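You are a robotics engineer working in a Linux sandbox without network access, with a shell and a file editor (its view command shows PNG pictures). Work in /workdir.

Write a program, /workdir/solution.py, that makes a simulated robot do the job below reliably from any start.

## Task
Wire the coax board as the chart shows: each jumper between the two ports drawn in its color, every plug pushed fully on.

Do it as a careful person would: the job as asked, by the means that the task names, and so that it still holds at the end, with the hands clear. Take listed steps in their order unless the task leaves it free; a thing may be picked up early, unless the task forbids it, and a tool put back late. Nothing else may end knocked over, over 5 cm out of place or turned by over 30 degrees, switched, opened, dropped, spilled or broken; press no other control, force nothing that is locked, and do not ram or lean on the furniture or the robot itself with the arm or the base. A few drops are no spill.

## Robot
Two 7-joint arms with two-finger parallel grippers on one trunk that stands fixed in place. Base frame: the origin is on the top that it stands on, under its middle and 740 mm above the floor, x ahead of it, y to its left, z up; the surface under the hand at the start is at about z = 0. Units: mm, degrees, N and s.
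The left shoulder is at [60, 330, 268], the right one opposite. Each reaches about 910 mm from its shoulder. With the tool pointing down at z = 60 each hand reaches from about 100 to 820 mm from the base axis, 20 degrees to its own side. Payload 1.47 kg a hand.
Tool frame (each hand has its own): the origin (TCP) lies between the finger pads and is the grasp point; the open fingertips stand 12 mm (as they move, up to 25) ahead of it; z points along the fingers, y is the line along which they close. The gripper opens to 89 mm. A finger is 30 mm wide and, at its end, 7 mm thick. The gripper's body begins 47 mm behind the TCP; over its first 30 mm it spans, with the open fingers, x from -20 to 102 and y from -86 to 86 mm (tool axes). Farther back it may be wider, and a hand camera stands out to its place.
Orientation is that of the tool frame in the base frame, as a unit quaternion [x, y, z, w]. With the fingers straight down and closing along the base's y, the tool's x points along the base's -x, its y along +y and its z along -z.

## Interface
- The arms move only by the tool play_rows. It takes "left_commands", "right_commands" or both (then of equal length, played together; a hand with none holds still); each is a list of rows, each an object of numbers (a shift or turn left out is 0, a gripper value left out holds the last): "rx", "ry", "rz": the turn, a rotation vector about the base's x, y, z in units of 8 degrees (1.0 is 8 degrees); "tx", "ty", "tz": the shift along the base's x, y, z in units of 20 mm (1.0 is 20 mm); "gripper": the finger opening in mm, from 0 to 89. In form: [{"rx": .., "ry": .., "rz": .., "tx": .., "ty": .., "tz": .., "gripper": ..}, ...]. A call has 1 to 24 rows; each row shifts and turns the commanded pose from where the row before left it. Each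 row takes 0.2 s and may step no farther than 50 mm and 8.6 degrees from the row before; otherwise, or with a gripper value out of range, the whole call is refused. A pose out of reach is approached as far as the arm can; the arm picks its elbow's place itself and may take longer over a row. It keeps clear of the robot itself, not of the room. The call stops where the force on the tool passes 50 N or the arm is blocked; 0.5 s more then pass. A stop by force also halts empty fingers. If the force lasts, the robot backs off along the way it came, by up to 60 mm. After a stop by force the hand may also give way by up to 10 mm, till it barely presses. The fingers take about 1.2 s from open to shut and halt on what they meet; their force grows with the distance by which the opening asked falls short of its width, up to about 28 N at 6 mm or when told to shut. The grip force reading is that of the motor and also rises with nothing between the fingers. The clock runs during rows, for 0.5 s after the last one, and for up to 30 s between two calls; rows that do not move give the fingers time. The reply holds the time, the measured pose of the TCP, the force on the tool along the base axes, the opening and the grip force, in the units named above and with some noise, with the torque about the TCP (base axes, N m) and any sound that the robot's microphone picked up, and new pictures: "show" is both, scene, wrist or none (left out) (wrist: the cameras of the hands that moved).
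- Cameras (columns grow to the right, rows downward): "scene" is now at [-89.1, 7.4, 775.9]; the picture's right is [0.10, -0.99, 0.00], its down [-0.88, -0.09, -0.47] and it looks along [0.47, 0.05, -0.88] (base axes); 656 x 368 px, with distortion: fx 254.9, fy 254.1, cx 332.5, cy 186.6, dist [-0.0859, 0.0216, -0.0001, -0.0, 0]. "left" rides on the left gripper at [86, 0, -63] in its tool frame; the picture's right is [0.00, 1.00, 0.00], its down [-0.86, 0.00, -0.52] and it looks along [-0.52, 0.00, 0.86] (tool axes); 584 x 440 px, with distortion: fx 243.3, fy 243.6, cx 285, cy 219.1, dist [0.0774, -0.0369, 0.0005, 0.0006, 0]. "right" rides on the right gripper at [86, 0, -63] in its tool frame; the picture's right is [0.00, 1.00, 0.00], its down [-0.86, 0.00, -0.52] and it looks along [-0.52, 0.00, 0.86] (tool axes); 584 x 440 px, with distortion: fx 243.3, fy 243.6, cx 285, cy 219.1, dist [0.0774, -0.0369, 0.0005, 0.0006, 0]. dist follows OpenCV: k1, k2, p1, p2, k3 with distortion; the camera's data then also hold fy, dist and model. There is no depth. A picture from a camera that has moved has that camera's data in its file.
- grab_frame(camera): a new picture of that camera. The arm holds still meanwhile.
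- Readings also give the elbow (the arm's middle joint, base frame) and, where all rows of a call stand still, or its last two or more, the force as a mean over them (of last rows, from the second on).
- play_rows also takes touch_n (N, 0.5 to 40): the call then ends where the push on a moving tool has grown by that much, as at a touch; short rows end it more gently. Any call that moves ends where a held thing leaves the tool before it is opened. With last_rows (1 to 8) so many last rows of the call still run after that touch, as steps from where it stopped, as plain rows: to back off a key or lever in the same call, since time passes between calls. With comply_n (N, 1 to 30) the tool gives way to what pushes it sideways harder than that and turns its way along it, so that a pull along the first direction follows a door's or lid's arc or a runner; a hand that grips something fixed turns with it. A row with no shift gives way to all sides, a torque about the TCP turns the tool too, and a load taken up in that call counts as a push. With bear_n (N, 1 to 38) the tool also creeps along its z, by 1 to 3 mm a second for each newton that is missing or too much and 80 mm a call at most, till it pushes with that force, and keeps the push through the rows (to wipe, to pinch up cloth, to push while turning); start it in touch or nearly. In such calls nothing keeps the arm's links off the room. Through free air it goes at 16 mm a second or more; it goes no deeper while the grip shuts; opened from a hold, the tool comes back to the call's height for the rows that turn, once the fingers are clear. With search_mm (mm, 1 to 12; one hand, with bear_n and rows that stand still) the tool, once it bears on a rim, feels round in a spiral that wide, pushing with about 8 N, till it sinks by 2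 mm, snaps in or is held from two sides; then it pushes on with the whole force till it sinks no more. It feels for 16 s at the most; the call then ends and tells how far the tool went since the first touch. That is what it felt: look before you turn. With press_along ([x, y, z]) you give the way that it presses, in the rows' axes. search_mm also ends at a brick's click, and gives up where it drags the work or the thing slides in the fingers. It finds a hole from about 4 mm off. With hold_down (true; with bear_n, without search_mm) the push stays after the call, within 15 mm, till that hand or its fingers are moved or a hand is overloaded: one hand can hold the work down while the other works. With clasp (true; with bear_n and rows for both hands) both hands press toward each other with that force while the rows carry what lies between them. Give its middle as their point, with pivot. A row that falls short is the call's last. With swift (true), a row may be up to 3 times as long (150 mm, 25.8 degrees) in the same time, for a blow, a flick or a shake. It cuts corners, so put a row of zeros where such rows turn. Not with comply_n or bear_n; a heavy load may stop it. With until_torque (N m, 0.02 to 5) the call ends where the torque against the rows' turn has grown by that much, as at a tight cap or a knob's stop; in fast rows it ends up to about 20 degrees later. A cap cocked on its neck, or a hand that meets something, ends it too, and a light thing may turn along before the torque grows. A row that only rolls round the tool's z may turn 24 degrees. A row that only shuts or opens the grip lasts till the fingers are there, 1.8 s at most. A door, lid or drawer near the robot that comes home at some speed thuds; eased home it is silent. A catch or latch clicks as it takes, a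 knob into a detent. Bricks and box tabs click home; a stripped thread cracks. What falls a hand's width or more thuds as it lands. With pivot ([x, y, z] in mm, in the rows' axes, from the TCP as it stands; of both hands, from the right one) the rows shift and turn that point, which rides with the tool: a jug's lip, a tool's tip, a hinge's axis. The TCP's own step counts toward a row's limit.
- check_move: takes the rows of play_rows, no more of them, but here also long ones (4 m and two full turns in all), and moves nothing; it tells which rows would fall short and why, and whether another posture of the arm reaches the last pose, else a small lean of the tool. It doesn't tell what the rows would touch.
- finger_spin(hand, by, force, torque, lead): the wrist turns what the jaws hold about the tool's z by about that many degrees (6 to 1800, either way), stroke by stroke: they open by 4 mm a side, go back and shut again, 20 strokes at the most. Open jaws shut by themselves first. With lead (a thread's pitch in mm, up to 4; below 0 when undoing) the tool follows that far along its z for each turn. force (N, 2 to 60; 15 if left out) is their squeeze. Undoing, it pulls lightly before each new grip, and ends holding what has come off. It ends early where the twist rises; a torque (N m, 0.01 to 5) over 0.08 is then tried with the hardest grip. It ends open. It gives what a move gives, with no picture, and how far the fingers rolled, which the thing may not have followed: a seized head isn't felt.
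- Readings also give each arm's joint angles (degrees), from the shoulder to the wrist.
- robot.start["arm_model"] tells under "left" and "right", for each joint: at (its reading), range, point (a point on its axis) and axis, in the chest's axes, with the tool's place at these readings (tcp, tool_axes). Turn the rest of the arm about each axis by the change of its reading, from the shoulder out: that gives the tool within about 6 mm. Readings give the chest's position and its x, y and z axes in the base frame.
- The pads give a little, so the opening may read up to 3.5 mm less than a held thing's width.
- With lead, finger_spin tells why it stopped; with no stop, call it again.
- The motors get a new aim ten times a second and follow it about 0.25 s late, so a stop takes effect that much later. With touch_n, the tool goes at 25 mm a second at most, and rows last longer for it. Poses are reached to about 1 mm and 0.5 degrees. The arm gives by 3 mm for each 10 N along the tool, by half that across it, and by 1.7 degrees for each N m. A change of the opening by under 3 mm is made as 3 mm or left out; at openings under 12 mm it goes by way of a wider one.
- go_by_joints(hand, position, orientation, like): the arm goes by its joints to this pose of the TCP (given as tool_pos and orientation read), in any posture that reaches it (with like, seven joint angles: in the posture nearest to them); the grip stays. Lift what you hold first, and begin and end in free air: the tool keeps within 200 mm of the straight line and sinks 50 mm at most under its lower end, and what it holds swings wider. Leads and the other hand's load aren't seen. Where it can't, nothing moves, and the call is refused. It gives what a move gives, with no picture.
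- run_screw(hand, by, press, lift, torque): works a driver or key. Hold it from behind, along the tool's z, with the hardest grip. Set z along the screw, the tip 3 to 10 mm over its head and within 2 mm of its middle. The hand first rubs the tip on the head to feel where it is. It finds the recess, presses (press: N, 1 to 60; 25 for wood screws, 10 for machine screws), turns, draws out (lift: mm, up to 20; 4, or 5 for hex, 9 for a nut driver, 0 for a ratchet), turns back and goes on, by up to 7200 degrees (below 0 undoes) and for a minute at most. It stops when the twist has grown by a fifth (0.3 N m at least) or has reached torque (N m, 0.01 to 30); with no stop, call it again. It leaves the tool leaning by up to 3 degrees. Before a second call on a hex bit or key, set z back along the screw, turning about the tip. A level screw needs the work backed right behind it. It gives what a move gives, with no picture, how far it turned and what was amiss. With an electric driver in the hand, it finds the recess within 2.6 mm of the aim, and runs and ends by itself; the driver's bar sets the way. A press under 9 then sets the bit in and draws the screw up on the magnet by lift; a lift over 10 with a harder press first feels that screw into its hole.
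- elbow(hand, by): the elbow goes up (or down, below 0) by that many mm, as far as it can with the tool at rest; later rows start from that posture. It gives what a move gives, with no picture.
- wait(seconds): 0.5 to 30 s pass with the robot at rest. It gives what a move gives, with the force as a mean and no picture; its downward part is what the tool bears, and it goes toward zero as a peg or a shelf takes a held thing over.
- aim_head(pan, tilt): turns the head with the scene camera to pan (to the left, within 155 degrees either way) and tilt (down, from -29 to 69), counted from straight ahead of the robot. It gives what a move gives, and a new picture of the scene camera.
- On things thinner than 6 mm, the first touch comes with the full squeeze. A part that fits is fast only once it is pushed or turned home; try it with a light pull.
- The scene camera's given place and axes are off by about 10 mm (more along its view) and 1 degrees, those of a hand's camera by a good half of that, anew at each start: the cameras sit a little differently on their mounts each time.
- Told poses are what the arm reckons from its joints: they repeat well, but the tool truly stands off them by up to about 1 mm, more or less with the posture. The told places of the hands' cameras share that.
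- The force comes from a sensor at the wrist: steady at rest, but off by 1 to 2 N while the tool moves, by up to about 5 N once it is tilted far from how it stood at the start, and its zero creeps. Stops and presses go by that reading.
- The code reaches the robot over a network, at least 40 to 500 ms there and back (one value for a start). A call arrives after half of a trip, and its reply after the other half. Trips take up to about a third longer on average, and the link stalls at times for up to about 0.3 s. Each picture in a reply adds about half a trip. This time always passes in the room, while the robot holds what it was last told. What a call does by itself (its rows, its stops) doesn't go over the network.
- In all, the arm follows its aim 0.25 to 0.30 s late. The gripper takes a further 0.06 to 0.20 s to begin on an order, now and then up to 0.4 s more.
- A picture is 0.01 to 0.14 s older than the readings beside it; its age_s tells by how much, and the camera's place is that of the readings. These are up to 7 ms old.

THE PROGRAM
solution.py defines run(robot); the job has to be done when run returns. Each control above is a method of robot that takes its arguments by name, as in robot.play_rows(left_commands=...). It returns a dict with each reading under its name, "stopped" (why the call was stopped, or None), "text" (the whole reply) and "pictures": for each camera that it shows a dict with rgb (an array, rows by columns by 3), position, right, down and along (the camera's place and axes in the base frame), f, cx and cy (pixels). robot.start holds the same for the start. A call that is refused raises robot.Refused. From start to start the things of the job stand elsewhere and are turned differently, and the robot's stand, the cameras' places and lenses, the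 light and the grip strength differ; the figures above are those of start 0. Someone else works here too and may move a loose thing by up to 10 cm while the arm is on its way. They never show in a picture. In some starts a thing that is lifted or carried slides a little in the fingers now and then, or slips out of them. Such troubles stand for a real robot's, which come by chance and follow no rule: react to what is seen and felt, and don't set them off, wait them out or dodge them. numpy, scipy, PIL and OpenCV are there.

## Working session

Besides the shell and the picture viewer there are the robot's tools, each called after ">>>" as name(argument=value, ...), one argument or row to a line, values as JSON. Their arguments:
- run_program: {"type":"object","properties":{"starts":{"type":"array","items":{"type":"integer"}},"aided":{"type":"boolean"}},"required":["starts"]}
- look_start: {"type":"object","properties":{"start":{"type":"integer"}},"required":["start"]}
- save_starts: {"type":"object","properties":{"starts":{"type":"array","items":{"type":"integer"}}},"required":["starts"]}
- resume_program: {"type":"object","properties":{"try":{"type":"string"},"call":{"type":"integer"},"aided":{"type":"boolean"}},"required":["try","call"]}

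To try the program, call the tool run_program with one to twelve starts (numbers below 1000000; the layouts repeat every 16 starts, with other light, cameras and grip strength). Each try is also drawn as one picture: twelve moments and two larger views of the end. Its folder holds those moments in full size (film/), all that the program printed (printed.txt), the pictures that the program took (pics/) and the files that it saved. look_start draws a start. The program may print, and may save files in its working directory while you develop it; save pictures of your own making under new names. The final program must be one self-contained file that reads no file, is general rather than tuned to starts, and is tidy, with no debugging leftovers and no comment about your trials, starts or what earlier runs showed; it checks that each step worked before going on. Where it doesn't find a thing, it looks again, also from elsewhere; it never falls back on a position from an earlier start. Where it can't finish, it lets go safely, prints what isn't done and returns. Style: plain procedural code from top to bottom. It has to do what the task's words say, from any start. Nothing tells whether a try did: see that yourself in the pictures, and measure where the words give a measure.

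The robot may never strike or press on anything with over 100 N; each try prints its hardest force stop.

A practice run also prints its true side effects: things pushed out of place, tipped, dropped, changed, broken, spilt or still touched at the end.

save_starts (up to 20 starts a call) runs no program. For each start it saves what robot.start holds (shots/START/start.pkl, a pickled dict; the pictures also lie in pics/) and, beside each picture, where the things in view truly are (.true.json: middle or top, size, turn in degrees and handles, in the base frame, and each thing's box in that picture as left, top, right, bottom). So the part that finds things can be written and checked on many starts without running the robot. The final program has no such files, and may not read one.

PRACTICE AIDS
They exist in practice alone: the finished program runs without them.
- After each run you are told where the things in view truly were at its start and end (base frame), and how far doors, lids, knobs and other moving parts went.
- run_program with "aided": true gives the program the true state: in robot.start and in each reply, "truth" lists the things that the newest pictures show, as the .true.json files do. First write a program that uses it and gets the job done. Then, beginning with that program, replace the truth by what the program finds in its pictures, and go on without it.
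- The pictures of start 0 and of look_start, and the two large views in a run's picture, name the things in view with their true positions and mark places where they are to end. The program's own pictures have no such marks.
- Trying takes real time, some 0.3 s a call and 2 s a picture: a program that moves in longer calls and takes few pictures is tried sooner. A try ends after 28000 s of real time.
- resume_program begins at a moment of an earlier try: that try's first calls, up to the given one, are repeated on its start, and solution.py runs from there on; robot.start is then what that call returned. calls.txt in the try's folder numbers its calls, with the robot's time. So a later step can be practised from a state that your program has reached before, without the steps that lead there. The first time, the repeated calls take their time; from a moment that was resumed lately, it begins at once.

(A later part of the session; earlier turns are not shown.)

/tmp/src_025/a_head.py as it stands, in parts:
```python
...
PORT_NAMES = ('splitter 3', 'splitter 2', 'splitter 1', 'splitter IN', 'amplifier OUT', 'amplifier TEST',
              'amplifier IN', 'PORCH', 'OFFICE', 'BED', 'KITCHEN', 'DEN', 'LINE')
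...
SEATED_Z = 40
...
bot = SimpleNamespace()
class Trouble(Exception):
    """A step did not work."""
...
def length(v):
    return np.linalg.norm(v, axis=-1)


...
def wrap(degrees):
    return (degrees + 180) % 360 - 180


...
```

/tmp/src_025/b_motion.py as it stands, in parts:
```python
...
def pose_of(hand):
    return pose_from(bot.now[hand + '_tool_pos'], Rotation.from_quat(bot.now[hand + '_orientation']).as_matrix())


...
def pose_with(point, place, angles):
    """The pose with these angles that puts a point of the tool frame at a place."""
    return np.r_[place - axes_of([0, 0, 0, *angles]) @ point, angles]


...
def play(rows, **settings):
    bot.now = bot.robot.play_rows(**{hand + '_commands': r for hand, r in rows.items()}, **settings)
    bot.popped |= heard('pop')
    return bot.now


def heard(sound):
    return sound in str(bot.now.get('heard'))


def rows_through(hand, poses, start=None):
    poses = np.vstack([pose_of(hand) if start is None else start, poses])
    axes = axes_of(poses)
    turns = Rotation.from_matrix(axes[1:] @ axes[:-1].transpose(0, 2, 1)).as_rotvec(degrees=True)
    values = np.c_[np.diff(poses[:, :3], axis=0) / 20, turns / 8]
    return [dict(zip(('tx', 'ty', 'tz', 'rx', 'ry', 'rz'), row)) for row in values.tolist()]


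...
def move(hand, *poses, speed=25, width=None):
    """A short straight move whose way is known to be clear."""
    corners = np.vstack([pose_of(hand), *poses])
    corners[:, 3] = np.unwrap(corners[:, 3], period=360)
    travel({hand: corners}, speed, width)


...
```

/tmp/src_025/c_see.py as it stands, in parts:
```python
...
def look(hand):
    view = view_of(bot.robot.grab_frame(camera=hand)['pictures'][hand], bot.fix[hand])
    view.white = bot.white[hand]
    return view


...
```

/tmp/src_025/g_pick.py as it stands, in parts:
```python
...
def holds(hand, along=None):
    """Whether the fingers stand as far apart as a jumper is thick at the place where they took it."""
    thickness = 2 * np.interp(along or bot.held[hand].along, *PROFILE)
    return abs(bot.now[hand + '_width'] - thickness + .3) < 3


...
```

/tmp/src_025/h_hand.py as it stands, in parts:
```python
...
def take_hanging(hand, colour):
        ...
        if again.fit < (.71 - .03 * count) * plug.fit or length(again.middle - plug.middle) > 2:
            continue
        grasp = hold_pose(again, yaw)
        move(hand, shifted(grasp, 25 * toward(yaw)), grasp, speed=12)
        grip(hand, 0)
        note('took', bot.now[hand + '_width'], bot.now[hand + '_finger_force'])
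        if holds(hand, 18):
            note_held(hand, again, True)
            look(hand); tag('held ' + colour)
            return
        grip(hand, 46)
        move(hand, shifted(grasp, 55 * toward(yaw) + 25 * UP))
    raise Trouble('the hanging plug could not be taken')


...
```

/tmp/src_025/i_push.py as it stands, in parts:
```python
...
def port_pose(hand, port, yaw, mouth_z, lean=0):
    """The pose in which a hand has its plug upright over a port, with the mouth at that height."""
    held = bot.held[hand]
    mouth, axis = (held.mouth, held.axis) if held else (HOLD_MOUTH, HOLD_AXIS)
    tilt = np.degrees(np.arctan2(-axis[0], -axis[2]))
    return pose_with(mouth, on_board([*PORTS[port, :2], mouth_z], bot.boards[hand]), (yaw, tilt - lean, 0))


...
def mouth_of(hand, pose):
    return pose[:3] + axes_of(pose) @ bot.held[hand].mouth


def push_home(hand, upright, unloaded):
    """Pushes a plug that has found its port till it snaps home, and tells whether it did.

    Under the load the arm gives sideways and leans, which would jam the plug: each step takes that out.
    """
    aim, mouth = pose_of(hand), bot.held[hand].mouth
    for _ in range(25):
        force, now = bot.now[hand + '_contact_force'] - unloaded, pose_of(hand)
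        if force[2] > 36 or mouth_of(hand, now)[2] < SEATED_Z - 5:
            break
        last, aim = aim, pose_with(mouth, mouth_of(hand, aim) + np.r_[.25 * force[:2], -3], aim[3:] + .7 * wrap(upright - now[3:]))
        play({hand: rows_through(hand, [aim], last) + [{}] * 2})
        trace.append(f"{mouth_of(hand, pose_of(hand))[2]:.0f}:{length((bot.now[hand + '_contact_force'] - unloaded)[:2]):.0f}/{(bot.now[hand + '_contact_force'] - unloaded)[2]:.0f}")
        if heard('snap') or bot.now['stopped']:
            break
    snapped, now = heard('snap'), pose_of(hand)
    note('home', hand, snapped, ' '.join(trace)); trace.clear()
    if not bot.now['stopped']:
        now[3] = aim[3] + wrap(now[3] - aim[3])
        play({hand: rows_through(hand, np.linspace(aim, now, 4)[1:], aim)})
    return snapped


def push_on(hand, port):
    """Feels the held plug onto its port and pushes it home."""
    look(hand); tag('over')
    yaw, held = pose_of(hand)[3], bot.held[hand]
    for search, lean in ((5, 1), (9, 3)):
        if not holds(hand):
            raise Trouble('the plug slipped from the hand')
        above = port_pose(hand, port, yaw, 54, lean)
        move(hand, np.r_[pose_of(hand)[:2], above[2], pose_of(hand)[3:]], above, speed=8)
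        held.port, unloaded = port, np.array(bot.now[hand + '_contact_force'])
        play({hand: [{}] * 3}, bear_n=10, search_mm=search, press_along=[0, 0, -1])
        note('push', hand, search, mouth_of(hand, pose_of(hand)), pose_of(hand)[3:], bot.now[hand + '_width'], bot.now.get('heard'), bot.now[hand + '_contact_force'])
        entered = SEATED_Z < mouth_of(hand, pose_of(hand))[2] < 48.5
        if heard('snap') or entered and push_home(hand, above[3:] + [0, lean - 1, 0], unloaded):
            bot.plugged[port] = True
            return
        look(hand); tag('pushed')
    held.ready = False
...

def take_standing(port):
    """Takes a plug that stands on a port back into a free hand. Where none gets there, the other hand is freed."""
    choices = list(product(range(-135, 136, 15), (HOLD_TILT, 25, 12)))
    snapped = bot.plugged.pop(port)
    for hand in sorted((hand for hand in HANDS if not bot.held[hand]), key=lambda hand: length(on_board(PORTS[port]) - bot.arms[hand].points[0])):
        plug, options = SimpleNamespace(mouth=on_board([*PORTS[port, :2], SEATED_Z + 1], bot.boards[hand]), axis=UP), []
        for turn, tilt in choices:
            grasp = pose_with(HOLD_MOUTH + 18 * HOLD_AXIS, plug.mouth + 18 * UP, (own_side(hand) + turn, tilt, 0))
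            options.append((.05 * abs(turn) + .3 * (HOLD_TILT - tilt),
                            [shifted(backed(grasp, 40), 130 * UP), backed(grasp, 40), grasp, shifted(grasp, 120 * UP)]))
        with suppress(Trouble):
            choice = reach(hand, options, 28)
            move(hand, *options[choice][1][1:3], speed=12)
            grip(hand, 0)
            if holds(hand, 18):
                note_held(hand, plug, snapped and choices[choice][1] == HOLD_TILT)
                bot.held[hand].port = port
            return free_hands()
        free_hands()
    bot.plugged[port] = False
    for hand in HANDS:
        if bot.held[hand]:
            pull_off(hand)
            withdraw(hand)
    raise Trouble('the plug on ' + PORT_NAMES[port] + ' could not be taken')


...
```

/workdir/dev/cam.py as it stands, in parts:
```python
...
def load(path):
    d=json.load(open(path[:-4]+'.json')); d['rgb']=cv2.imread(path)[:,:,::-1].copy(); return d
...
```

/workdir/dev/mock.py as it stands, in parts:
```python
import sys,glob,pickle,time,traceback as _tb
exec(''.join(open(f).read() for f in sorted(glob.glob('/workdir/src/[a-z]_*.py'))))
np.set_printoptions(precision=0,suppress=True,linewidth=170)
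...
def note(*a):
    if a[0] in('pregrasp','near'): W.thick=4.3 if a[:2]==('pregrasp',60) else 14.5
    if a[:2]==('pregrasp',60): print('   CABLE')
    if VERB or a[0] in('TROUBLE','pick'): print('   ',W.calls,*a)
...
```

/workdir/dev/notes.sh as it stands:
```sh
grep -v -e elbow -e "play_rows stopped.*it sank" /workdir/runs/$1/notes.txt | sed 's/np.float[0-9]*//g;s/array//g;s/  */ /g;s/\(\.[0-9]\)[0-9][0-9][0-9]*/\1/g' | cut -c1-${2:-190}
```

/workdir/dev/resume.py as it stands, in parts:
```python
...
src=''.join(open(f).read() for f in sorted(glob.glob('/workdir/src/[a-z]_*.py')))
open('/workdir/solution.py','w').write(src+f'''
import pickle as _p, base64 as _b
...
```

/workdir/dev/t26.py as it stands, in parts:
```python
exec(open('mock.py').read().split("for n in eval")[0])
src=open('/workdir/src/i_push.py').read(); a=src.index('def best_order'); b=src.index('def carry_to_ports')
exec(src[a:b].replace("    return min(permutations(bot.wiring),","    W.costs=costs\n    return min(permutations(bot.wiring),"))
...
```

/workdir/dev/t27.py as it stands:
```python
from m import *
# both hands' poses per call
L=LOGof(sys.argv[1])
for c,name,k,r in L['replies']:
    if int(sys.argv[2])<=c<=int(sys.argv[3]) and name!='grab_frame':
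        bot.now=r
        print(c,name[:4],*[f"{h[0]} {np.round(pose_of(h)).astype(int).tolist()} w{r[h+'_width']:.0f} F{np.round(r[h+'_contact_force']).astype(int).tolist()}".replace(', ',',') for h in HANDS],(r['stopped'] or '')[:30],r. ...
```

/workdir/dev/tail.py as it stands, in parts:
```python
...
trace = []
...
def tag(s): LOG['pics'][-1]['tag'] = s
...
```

```bash
cd /workdir; python3 dev/t27.py 025_start90 378 402 | cut -c1-200; sh dev/notes.sh 025_start90 250 | sed -n '/^\[3[3-9][0-9]/p' | cut -c1-250
```

```text
378 play l [304,145,75,80,37,0] w14 F[0,-1,1] r [435,278,103,-50,38,0] w14 F[1,1,-1]  
380 play l [304,145,75,80,37,0] w14 F[-1,-1,1] r [436,278,89,-50,37,0] w14 F[0,0,-1]  
381 play l [304,145,75,80,37,0] w14 F[-1,-1,1] r [440,274,79,-49,39,-1] w14 F[0,0,0] stopped in row 3 (right hand): 
382 play l [304,145,75,80,37,0] w14 F[-1,-1,1] r [439,274,79,-49,38,0] w14 F[-1,-2,3]  
383 play l [304,145,75,80,37,0] w14 F[-1,-1,1] r [439,274,79,-50,37,0] w14 F[-2,-3,8]  
384 play l [304,145,75,80,37,0] w14 F[-1,-1,1] r [439,274,79,-50,37,0] w14 F[-2,-3,11]  
385 play l [304,145,75,80,37,0] w14 F[-1,-1,0] r [439,274,79,-50,37,0] w14 F[-3,-3,14]  
386 play l [304,145,75,80,37,0] w14 F[-1,-1,0] r [439,274,79,-50,37,0] w14 F[-3,-4,18]  
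387 play l [304,145,75,80,37,0] w14 F[-1,-1,0] r [439,274,78,-50,38,1] w14 F[-2,-3,20]  
388 play l [304,145,75,80,37,0] w14 F[-1,-1,0] r [439,274,78,-50,37,0] w14 F[-2,-3,22]  
389 play l [304,145,75,80,37,0] w14 F[-1,-1,0] r [439,274,78,-50,37,1] w14 F[-2,-2,25]  
390 play l [304,145,75,80,37,0] w14 F[-1,-1,0] r [439,274,76,-50,37,0] w14 F[-2,-3,28]  
391 play l [304,145,75,80,37,0] w14 F[-1,-1,0] r [439,274,76,-50,37,0] w14 F[-3,-4,32]  
392 play l [304,145,75,80,37,0] w14 F[-1,-1,0] r [439,274,76,-50,37,0] w14 F[-2,-5,35]  
393 play l [304,145,75,80,37,0] w14 F[-1,-1,0] r [439,274,76,-50,37,0] w14 F[-2,-3,37]  
394 play l [304,145,75,80,37,0] w14 F[-1,0,1] r [439,274,76,-50,37,0] w14 F[0,1,0]  
396 play l [304,145,75,80,37,0] w14 F[-1,-1,2] r [438,274,77,-51,34,0] w14 F[8,2,-17]  
397 play l [303,145,105,80,37,0] w14 F[-1,-1,0] r [438,274,77,-51,34,0] w14 F[7,3,-17]  pop
398 play l [303,145,105,80,37,0] w14 F[-1,-1,0] r [434,279,119,-50,35,0] w14 F[0,1,-1]  
399 play l [303,145,105,80,37,0] w14 F[-1,0,0] r [434,279,150,-50,35,0] w14 F[0,1,-1]  
400 play l [266,101,281,97,30,3] w14 F[-1,0,0] r [408,150,279,-54,19,2] w14 F[0,0,-1]  
401 play l [248,-21,277,101,44,1] w14 F[-1,0,0] r [367,-152,286,-41,18,4] w14 F[0,0,-1]  
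402 go_b l [248,-22,277,101,44,1] w14 F[-1,0,0] r [367,-152,286,-41,18,4] w14 F[0,0,-1]  
[331 914s] close blue [(([380.96, -20.51, 6.47]), ([-0.2 , -0.98, 0.01]), (1.0), (1.0)), (([333.85, -11.01, 6.87]), ([-0.21, -0.98, 0. ]), (1.0), (0.96))]
[333 921s] pregrasp 18 -101.9 0 [0.06 0.13 0. ] 0.9 1.0 ((0.0), ([-0., 0., 0.]))
[336 926s] picked -0.0 14.8 27.9
[347 964s] hang left [ 306.29 -111.36 69.7 ] [ 321.6 -198.3 394.6 100.27 -24.85 0.15] [(([ 289.6 , -114.4 , 69.09]), ([0.08, 0.08, 0.99]), (0.89), (1.0))]
[347 964s] near 50 4.5
[349 967s] hang3 [-0.19 -0.08 -0.34] [0.09 0.08 0.99] 0.8 0.9
[351 972s] took 13.6 27.7
[362 1000s] hang right [ 306.47 -111.17 70.14] [343.5 -57.9 356.5 55.08 25.27 0.02] [(([ 309.42, -104.51, 71.84]), ([-0.18, -0. , 0.98]), (0.98), (0.98))]
[362 1000s] near -80 28.6
[364 1004s] hang3 [-0.08 0.06 -0.04] [-0.17 -0.01 0.98] 0.9 0.9
[366 1008s] took 14.5 28.0
[368 1012s] ports [303.87 145.59 74.3 80. 38.01 0. ] [435.66 277.69 74.92 -50. 38.13 0. ]
[373 1030s] push left 5 [302.45 137.7 45.57] [78.7 37.76 -0.43] 13.6 None [-0.4, -1.1, 0.5]
[377 1034s] play_rows stopped: None heard: snap
[377 1036s] home left True 45:4/10 45:3/14 42:4/15 41:2/17
[381 1050s] push right 5 [434.6 279.92 43.86] [-48.84 38.66 -0.78] 13.9 None [0.0, 0.3, -0.3]
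[393 1067s] home right False 44:3/4 44:4/9 44:4/12 44:4/15 44:5/19 43:4/21 43:4/23 43:3/26 41:4/28 41:5/33 41:6/36 41:4/38
[396 1070s] TROUBLE blue jumper the right hand fell short ['go_on', 'wire', 'push_on', 'move', 'travel']
[397 1070s] play_rows stopped: None heard: pop
[398 1077s] TROUBLE blue jumper the right hand fell short ['go_on', 'regroup', 'pull_off', 'move', 'travel']
```

```bash
cd /workdir; python3 dev/t28.py 3 1 025_start90:355:420:held,over,pushed 2>&1 | tail -3; cat dev/t28.py
```

```text
6
from m import *
# montage of (run, call range, tags)
ims=[]
for spec in sys.argv[3:]:
    run,a,b,tags=spec.split(':'); L=LOGof(run if '_' in run else '019_start'+run)
    ims+=[lab(u8(p['rgb']),f"{run[-2:]} c{p['call']} {p['cam'][0]} {p['tag']}") for p in L['pics'] if int(a)<=p['call']<=int(b) and p['tag'].startswith(tuple(tags.split(',')))]
cv2.imwrite('/workdir/dev/a.png',mont(ims,int(sys.argv[1]),float(sys.argv[2]))); print(len(ims))
```

View /workdir/dev/a.png

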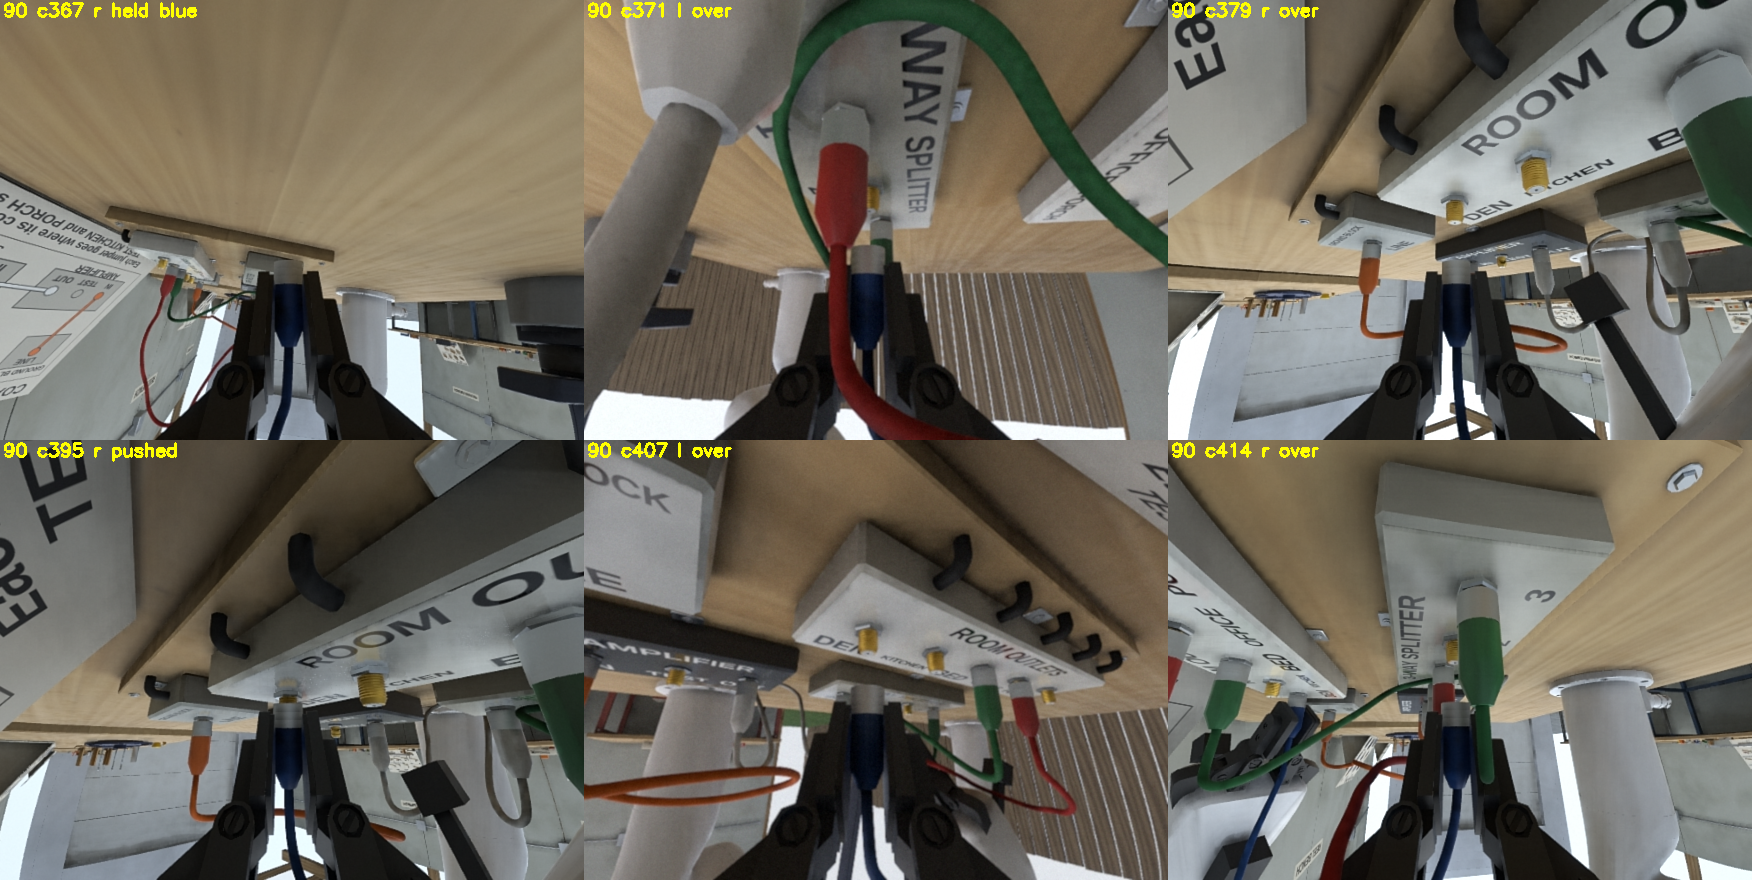

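```bash
cd /workdir; sh dev/notes.sh 025_start86 230 | sed -n '/^\[2[6-9][0-9]/p;/^\[3[0-3][0-9]/p' | cut -c1-230; python3 dev/t28.py 4 .75 025_start86:275:335:hang 2>&1 | tail -3
```

```text
[261 699s] pregrasp 18 -59.5 0 [-0.21 0.06 -0. ] 0.9 0.9 ((0.0), ([-0., -0., 0.]))
[264 704s] picked 0.3 14.8 27.6
[274 738s] hang left [ 307.49 -111.24 70.52] [ 322.6 -198.5 394.9 100.03 -24.94 0.11] [(([ 290.64, -114.6 , 67.68]), ([0.08, 0.07, 0.99]), (0.94), (1.0))]
[274 738s] near 50 5.4
[276 741s] hang3 [-0.14 -0.11 -0.34] [0.09 0.07 0.99] 0.9 0.9
[278 746s] took 13.7 27.8
[289 773s] hang right [ 305.92 -111.75 70.15] [342.8 -58.8 357.2 54.8 25.12 -0.52] []
[294 783s] hang right [ 305.92 -111.75 70.15] [342.8 -58.7 357.2 54.8 25.12 -0.52] []
[300 794s] hang right [ 305.92 -111.75 70.15] [342.7 -58.8 357.2 54.91 25.11 -0.5 ] []
[306 805s] hang right [ 305.92 -111.75 70.15] [342.8 -58.8 357.2 54.91 25.11 -0.5 ] []
[311 814s] hang right [ 305.92 -111.75 70.15] [342.7 -58.8 357.2 54.8 25.12 -0.52] []
[316 824s] hang right [ 305.92 -111.75 70.15] [342.8 -58.7 357.2 54.8 25.12 -0.52] []
[316 824s] TROUBLE blue jumper the hanging plug could not be taken ['go_on', 'wire', 'take_hanging']
[326 857s] hang right [303.81 -99.38 78.22] [315.3 -35.6 365.2 79.81 25.03 0.15] [(([326.72, -79.94, 65.74]), ([-0.05, -0.15, 0.99]), (0.95), (1.0))]
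[326 857s] near -80 0.2
[328 862s] hang3 [ 0.09 -0.26 0.02] [-0.06 -0.15 0.99] 0.9 0.9
[330 867s] took 14.0 28.3
[332 871s] ports [388.82 284.78 74.72 5. 37.81 0. ] [255.42 132.4 74.48 -50. 37.87 0. ]
[337 890s] push left 5 [380.19 283.73 41.32] [ 5.27 37.38 -0.15] 13.7 snap [1.1, -0.6, 0.1]
16
```

View /workdir/dev/a.png

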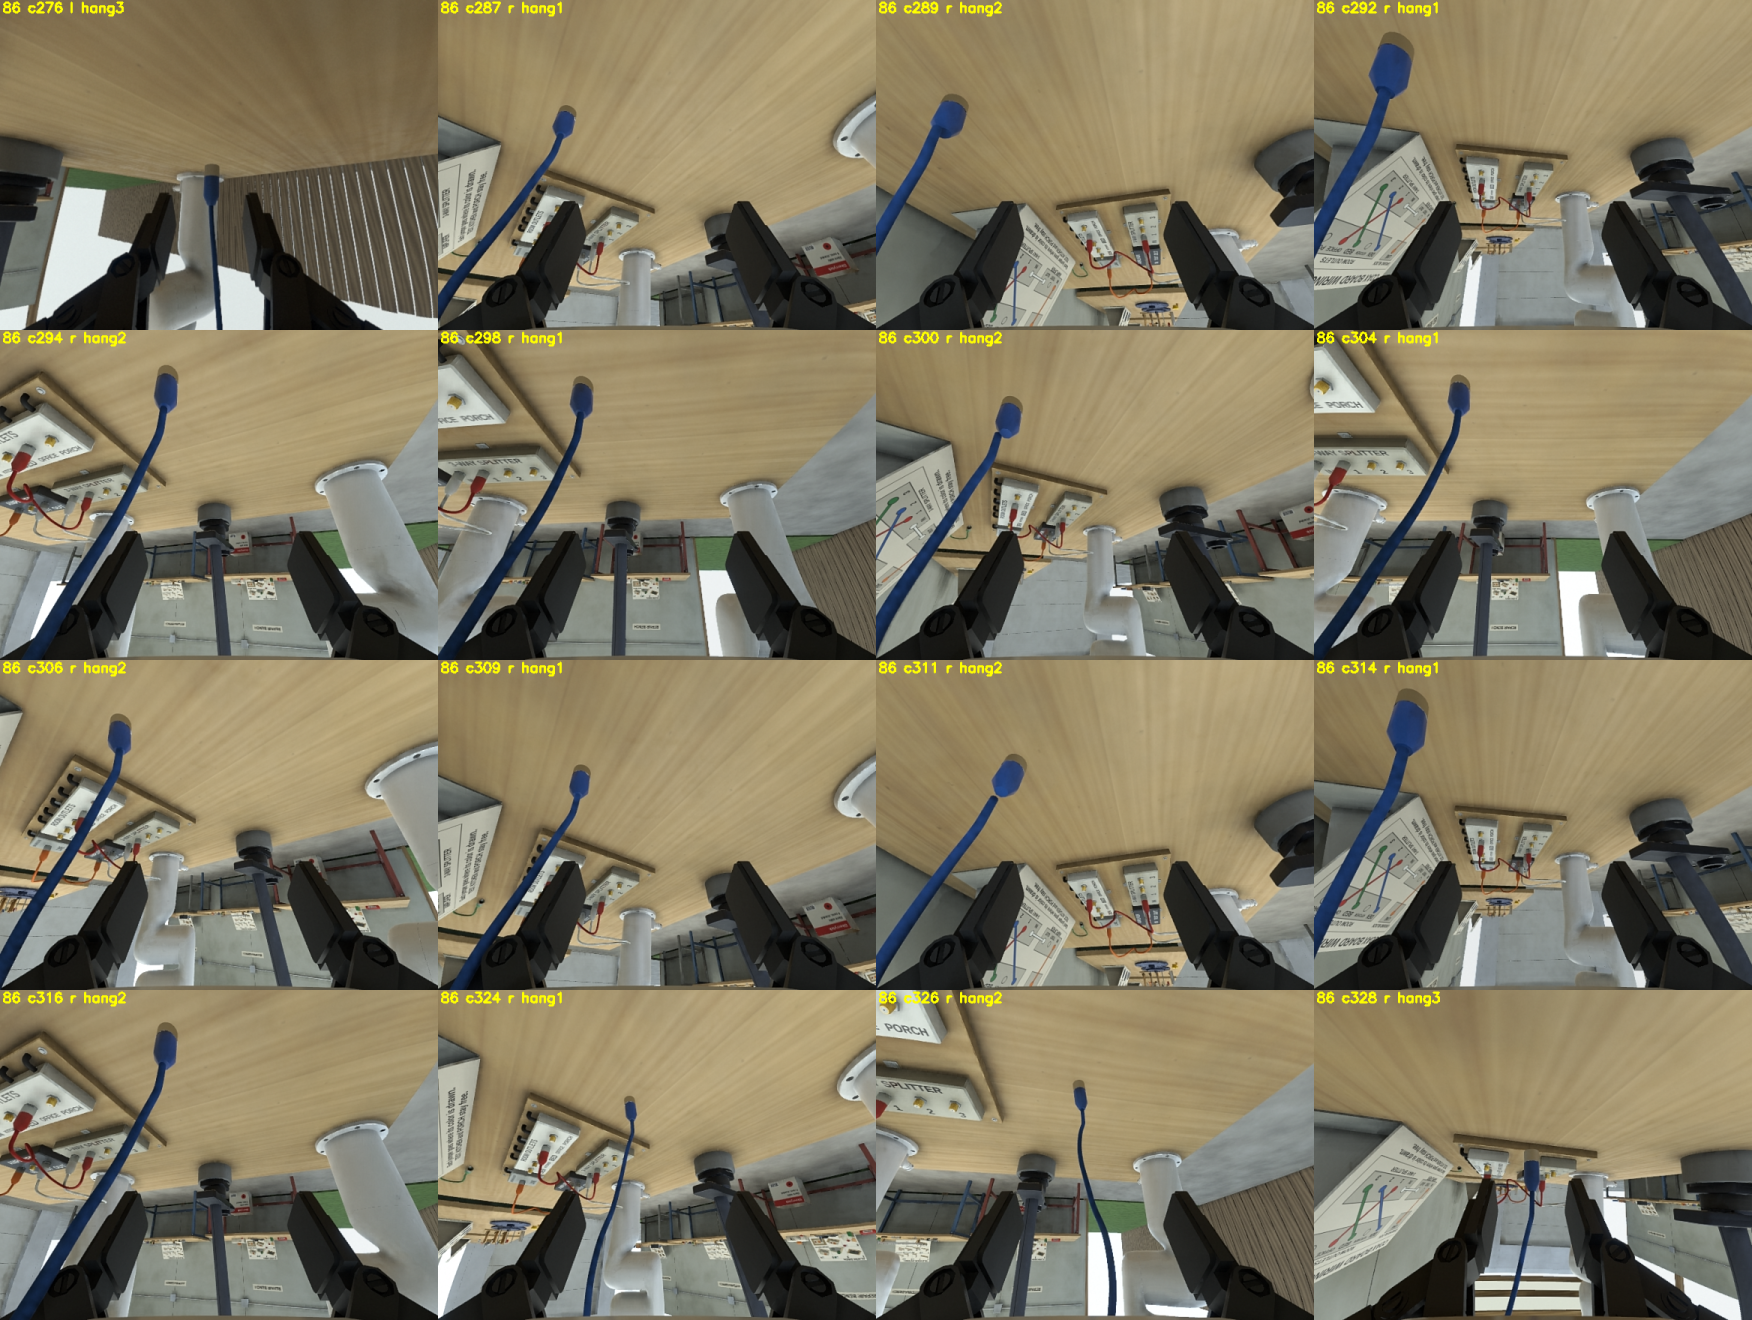

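```bash
cd /workdir; python3 - <<'E'
import re
p='src/i_push.py'; s=open(p).read()
a=s.index('def push_home'); b=s.index('def take_standing')
new='''def push_home(hand, upright, unloaded):
    """Pushes a plug that has found its port till it snaps and then sits firmly. Tells whether it snapped.

    Under the load the arm gives sideways and leans, which would jam the plug: each step takes that out.
    """
    aim, mouth, snapped = pose_of(hand), bot.held[hand].mouth, heard('snap')
    for _ in range(25):
        force, now = bot.now[hand + '_contact_force'] - unloaded, pose_of(hand)
        if force[2] > (24 if snapped else 36) or mouth_of(hand, now)[2] < SEATED_Z - 5:
            break
        last, aim = aim, pose_with(mouth, mouth_of(hand, aim) + np.r_[.25 * force[:2], -3], aim[3:] + .7 * wrap(upright - now[3:]))
        play({hand: rows_through(hand, [aim], last) + [{}] * 2})
        trace.append(f"{mouth_of(hand, pose_of(hand))[2]:.1f}:{length((bot.now[hand + '_contact_force'] - unloaded)[:2]):.0f}/{(bot.now[hand + '_contact_force'] - unloaded)[2]:.0f}" + '*' * heard('snap'))
        snapped |= heard('snap')
        if bot.now['stopped']:
            return snapped
    now = pose_of(hand)
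    now[3] = aim[3] + wrap(now[3] - aim[3])
    play({hand: rows_through(hand, np.linspace(aim, now, 5)[1:], aim)})
    return snapped


def push_on(hand, port):
    """Feels the held plug onto its port and pushes it home. One that will not go on is to be taken afresh."""
    yaw, held = pose_of(hand)[3], bot.held[hand]
    for search, lean in ((5, 1), (9, 3)):
        if not holds(hand):
            raise Trouble('the plug slipped from the hand')
        above = port_pose(hand, port, yaw, 54, lean)
        move(hand, np.r_[pose_of(hand)[:2], above[2], pose_of(hand)[3:]], above, speed=8)
        held.port, unloaded = port, np.array(bot.now[hand + '_contact_force'])
        play({hand: [{}] * 3}, bear_n=10, search_mm=search, press_along=[0, 0, -1])
        note('push', hand, search, mouth_of(hand, pose_of(hand)), pose_of(hand)[3:], bot.now[hand + '_width'], bot.now.get('heard'), bot.now[hand + '_contact_force'])
        if heard('snap') or SEATED_Z < mouth_of(hand, pose_of(hand))[2] < 48.5:
            if push_home(hand, above[3:] + [0, lean - 1, 0], unloaded):
                note('home', hand, PORT_NAMES[port], ' '.join(trace), mouth_of(hand, pose_of(hand)), bot.now[hand + '_contact_force']); trace.clear()
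                bot.plugged[port] = True
                return
            note('JAM', hand, PORT_NAMES[port], ' '.join(trace)); trace.clear()
            break
    held.ready = False
    raise Trouble('the plug does not go on ' + PORT_NAMES[port])


'''
open(p,'w').write(s[:a]+new+s[b:])
p='src/h_hand.py'; s=open(p).read()
s=s.replace("            look(hand); tag('held ' + colour)\n","")
open(p,'w').write(s)
E
grep -n "note(\|tag(\|trace\|_tb" src/*.py | cut -c1-130; python3 - <<'E'
import sys; sys.path.insert(0,'/workdir/dev')
import pickle
L=pickle.load(open('/workdir/runs/025_start82/log.pkl','rb'))
for c,n,k,r in L['replies']:
    if c in (156,159,172,173,174,175): print(c,n,k,r['text'][:420].replace('\n',' | '))
E
```

```text
src/b_motion.py:383:            note('elbow', hand, np.degrees(q).round(), np.degrees(upright - joints_of(hand)).round())
src/f_survey.py:31:            note('HOOKED', hand, now, bot.now[hand + '_contact_force'])
src/f_survey.py:49:            note('board', score, rough, board); tag('board')
src/f_survey.py:70:        note('chart', score, chart, wiring)
src/g_pick.py:22:        tag('survey ' + colour)
src/g_pick.py:41:    tag('close')
src/g_pick.py:83:        tag('close ' + colour)
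src/g_pick.py:86:        note('close', colour, [(p.middle, p.axis, round(p.match, 2), round(p.fit, 2)) for p in plugs])
src/g_pick.py:100:        tag('pregrasp')
src/g_pick.py:102:        note('pregrasp', along, yaw, tilt, again.middle - plug.middle, again.match, again.fit, finger_room(view,
src/g_pick.py:115:            note('picked', short, bot.now[hand + '_width'], bot.now[hand + '_finger_force'])
src/g_pick.py:134:                note('pick', hand, _tb.format_exc()[-60:])
src/h_hand.py:68:    tag('hang1')
src/h_hand.py:91:    note('near', yaws[index[hand]], options[index[hand]][0])
src/h_hand.py:102:        tag('hang2')
src/h_hand.py:107:        note('hang', hand, target, pose_of(holder), [(p.middle, p.axis, round(p.match, 2), round(p.fit, 2)) for 
src/h_hand.py:120:        tag('hang3')
src/h_hand.py:122:        note('hang3', again.middle - plug.middle, again.axis, again.match, again.fit)
src/h_hand.py:128:        note('took', bot.now[hand + '_width'], bot.now[hand + '_finger_force'])
src/i_push.py:44:    note('ports', corners['left'][-1], corners['right'][-1])
src/i_push.py:66:        trace.append(f"{mouth_of(hand, pose_of(hand))[2]:.1f}:{length((bot.now[hand + '_contact_force'] - unloade
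src/i_push.py:86:        note('push', hand, search, mouth_of(hand, pose_of(hand)), pose_of(hand)[3:], bot.now[hand + '_width'], bo
src/i_push.py:89:                note('home', hand, PORT_NAMES[port], ' '.join(trace), mouth_of(hand, pose_of(hand)), bot.now[hand
src/i_push.py:92:            note('JAM', hand, PORT_NAMES[port], ' '.join(trace)); trace.clear()
src/i_push.py:206:            tag('check')
src/i_push.py:211:    note('votes', votes)
src/z_run.py:9:        note('cal', bot.board, bot.fix[hand][:3], np.degrees(bot.fix[hand][3:]))
src/z_run.py:13:    note('order', list(bot.wiring))
src/z_run.py:23:            note('TROUBLE', name, trouble, [f.name for f in _tb.extract_tb(trouble.__traceback__)][1:])
156 play_rows {'bear_n': 10, 'search_mm': 5, 'press_along': [0, 0, -1]} time_s: 451.8 | left_tool_pos: [253.4, 409.1, 74.9] | left_orientation: [0.73, 0.607, -0.241, 0.203] | left_contact_force: [1.6, 1.1, 1.7] | left_mean force: [1.72, 0.98, 1.16] | left_wrist_torque: [-0.04, 0.19, -0.14] | left_width: 14.9 | left_finger_force: 28.2 | left_joint angles: [30.8, -41.0, -81.1, 157.7, -18.1, 62.9, 56.1] | left_elbow: [-73.0, 470.0, 493.8] | right_tool_pos: [376.4, 390.6, 69.1] | right_orientation: [0.798, -0.496
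159 play_rows {'bear_n': 10, 'search_mm': 9, 'press_along': [0, 0, -1]} time_s: 469.2 | left_tool_pos: [253.4, 409.1, 74.9] | left_orientation: [0.73, 0.607, -0.241, 0.203] | left_contact_force: [1.6, 1.0, 1.5] | left_mean force: [1.69, 1.05, 1.13] | left_wrist_torque: [-0.05, 0.17, -0.13] | left_width: 14.9 | left_finger_force: 27.4 | left_joint angles: [30.8, -41.0, -81.1, 157.7, -18.1, 62.8, 56.1] | left_elbow: [-73.0, 470.0, 493.8] | right_tool_pos: [383.9, 381.1, 78.6] | right_orientation: [0.807, -0.51,
172 play_rows {} time_s: 489.2 | left_tool_pos: [253.4, 409.1, 74.9] | left_orientation: [0.73, 0.607, -0.241, 0.203] | left_contact_force: [1.2, 1.1, 1.6] | left_mean force: [1.78, 1.34, 0.09] | left_wrist_torque: [-0.02, 0.14, -0.1] | left_width: 14.9 | left_finger_force: 27.8 | left_joint angles: [30.8, -41.0, -81.1, 157.7, -18.1, 62.8, 56.1] | left_elbow: [-73.2, 470.0, 494.0] | right_tool_pos: [384.5, 379.3, 76.3] | right_orientation: [0.799, -0.507,
173 grab_frame {'camera': 'right'} taken
174 play_rows {} time_s: 493.2 | left_tool_pos: [253.3, 409.0, 104.7] | left_orientation: [0.73, 0.607, -0.241, 0.203] | left_contact_force: [1.7, 1.4, 1.0] | left_wrist_torque: [-0.07, 0.16, -0.12] | left_width: 14.9 | left_finger_force: 27.9 | left_joint angles: [25.5, -43.8, -73.3, 156.6, -16.0, 68.7, 57.9] | left_elbow: [-92.1, 458.0, 489.9] | right_tool_pos: [384.4, 379.4, 76.3] | right_orientation: [0.8, -0.507, -0.27, -0.173] | right_contact_force:
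175 play_rows {} time_s: 496.7 | left_tool_pos: [253.2, 408.9, 104.6] | left_orientation: [0.73, 0.607, -0.241, 0.203] | left_contact_force: [1.8, 1.4, 0.9] | left_wrist_torque: [-0.08, 0.18, -0.13] | left_width: 14.9 | left_finger_force: 27.9 | left_joint angles: [25.5, -43.8, -73.3, 156.6, -16.0, 68.7, 57.9] | left_elbow: [-91.0, 457.9, 489.9] | right_tool_pos: [384.3, 379.4, 106.0] | right_orientation: [0.8, -0.507, -0.268, -0.174] | right_contact_forc
```

```bash
cd /workdir; cat > dev/strip.py <<'E'
import re,sys,glob
out=[]
for f in sorted(glob.glob('/workdir/src/[a-z]_*.py')):
    for line in open(f):
        if re.match(r'\s*(note\(|tag\(|trace\.)',line): continue
        out.append(line)
s=''.join(out).rstrip('\n')+'\n'
s=re.sub(r'\n{4,}','\n\n\n',s)
assert not re.search(r'\b(note|tag)\(|trace|_tb',s)
open('/workdir/solution.py','w').write(s)
E
cat > dev/build.sh <<'E'
cd /workdir
if [ "$1" = final ]; then python3 dev/strip.py; else cat src/[a-z]_*.py dev/tail.py > solution.py; fi
python3 -c "import ast;ast.parse(open('solution.py').read())"
E
sh dev/build.sh final; wc solution.py; python3 -m pyflakes solution.py 2>&1 | head; sh dev/build.sh; cat dev/mrun.sh; grep -n "snap" dev/mock.py
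```

```text
 1558 10105 77568 solution.py
python3.13: No module named pyflakes
# mrun.sh seeds slip
export OMP_NUM_THREADS=1 OPENBLAS_NUM_THREADS=1
WHY=1 python3 mock.py "range(0,16,2)" "$1" $2 > m0.txt 2>&1 &
WHY=1 python3 mock.py "range(1,16,2)" "$1" $2 > m1.txt 2>&1; wait
cat m0.txt m1.txt | grep -v "^[a-z]* [a-z]" | grep -v -e "^All jumpers" -e TROUBLE -e File -e "\^" -e "seated 10" | sed 's/  */ /g;s/\.//g' | cut -c1-150 | head -${3:-36}
echo troubles; cat m0.txt m1.txt | grep TROUBLE | sed 's/.*TROUBLE [a-z]* //' | sort | uniq -c; echo ok $(cat m0.txt m1.txt | grep -c "seated 10") of $(cat m0.txt m1.txt | grep -c " seated ")
63:                poses=[p]; now['heard']='snap' if W.rng.random()<.4 else None
```

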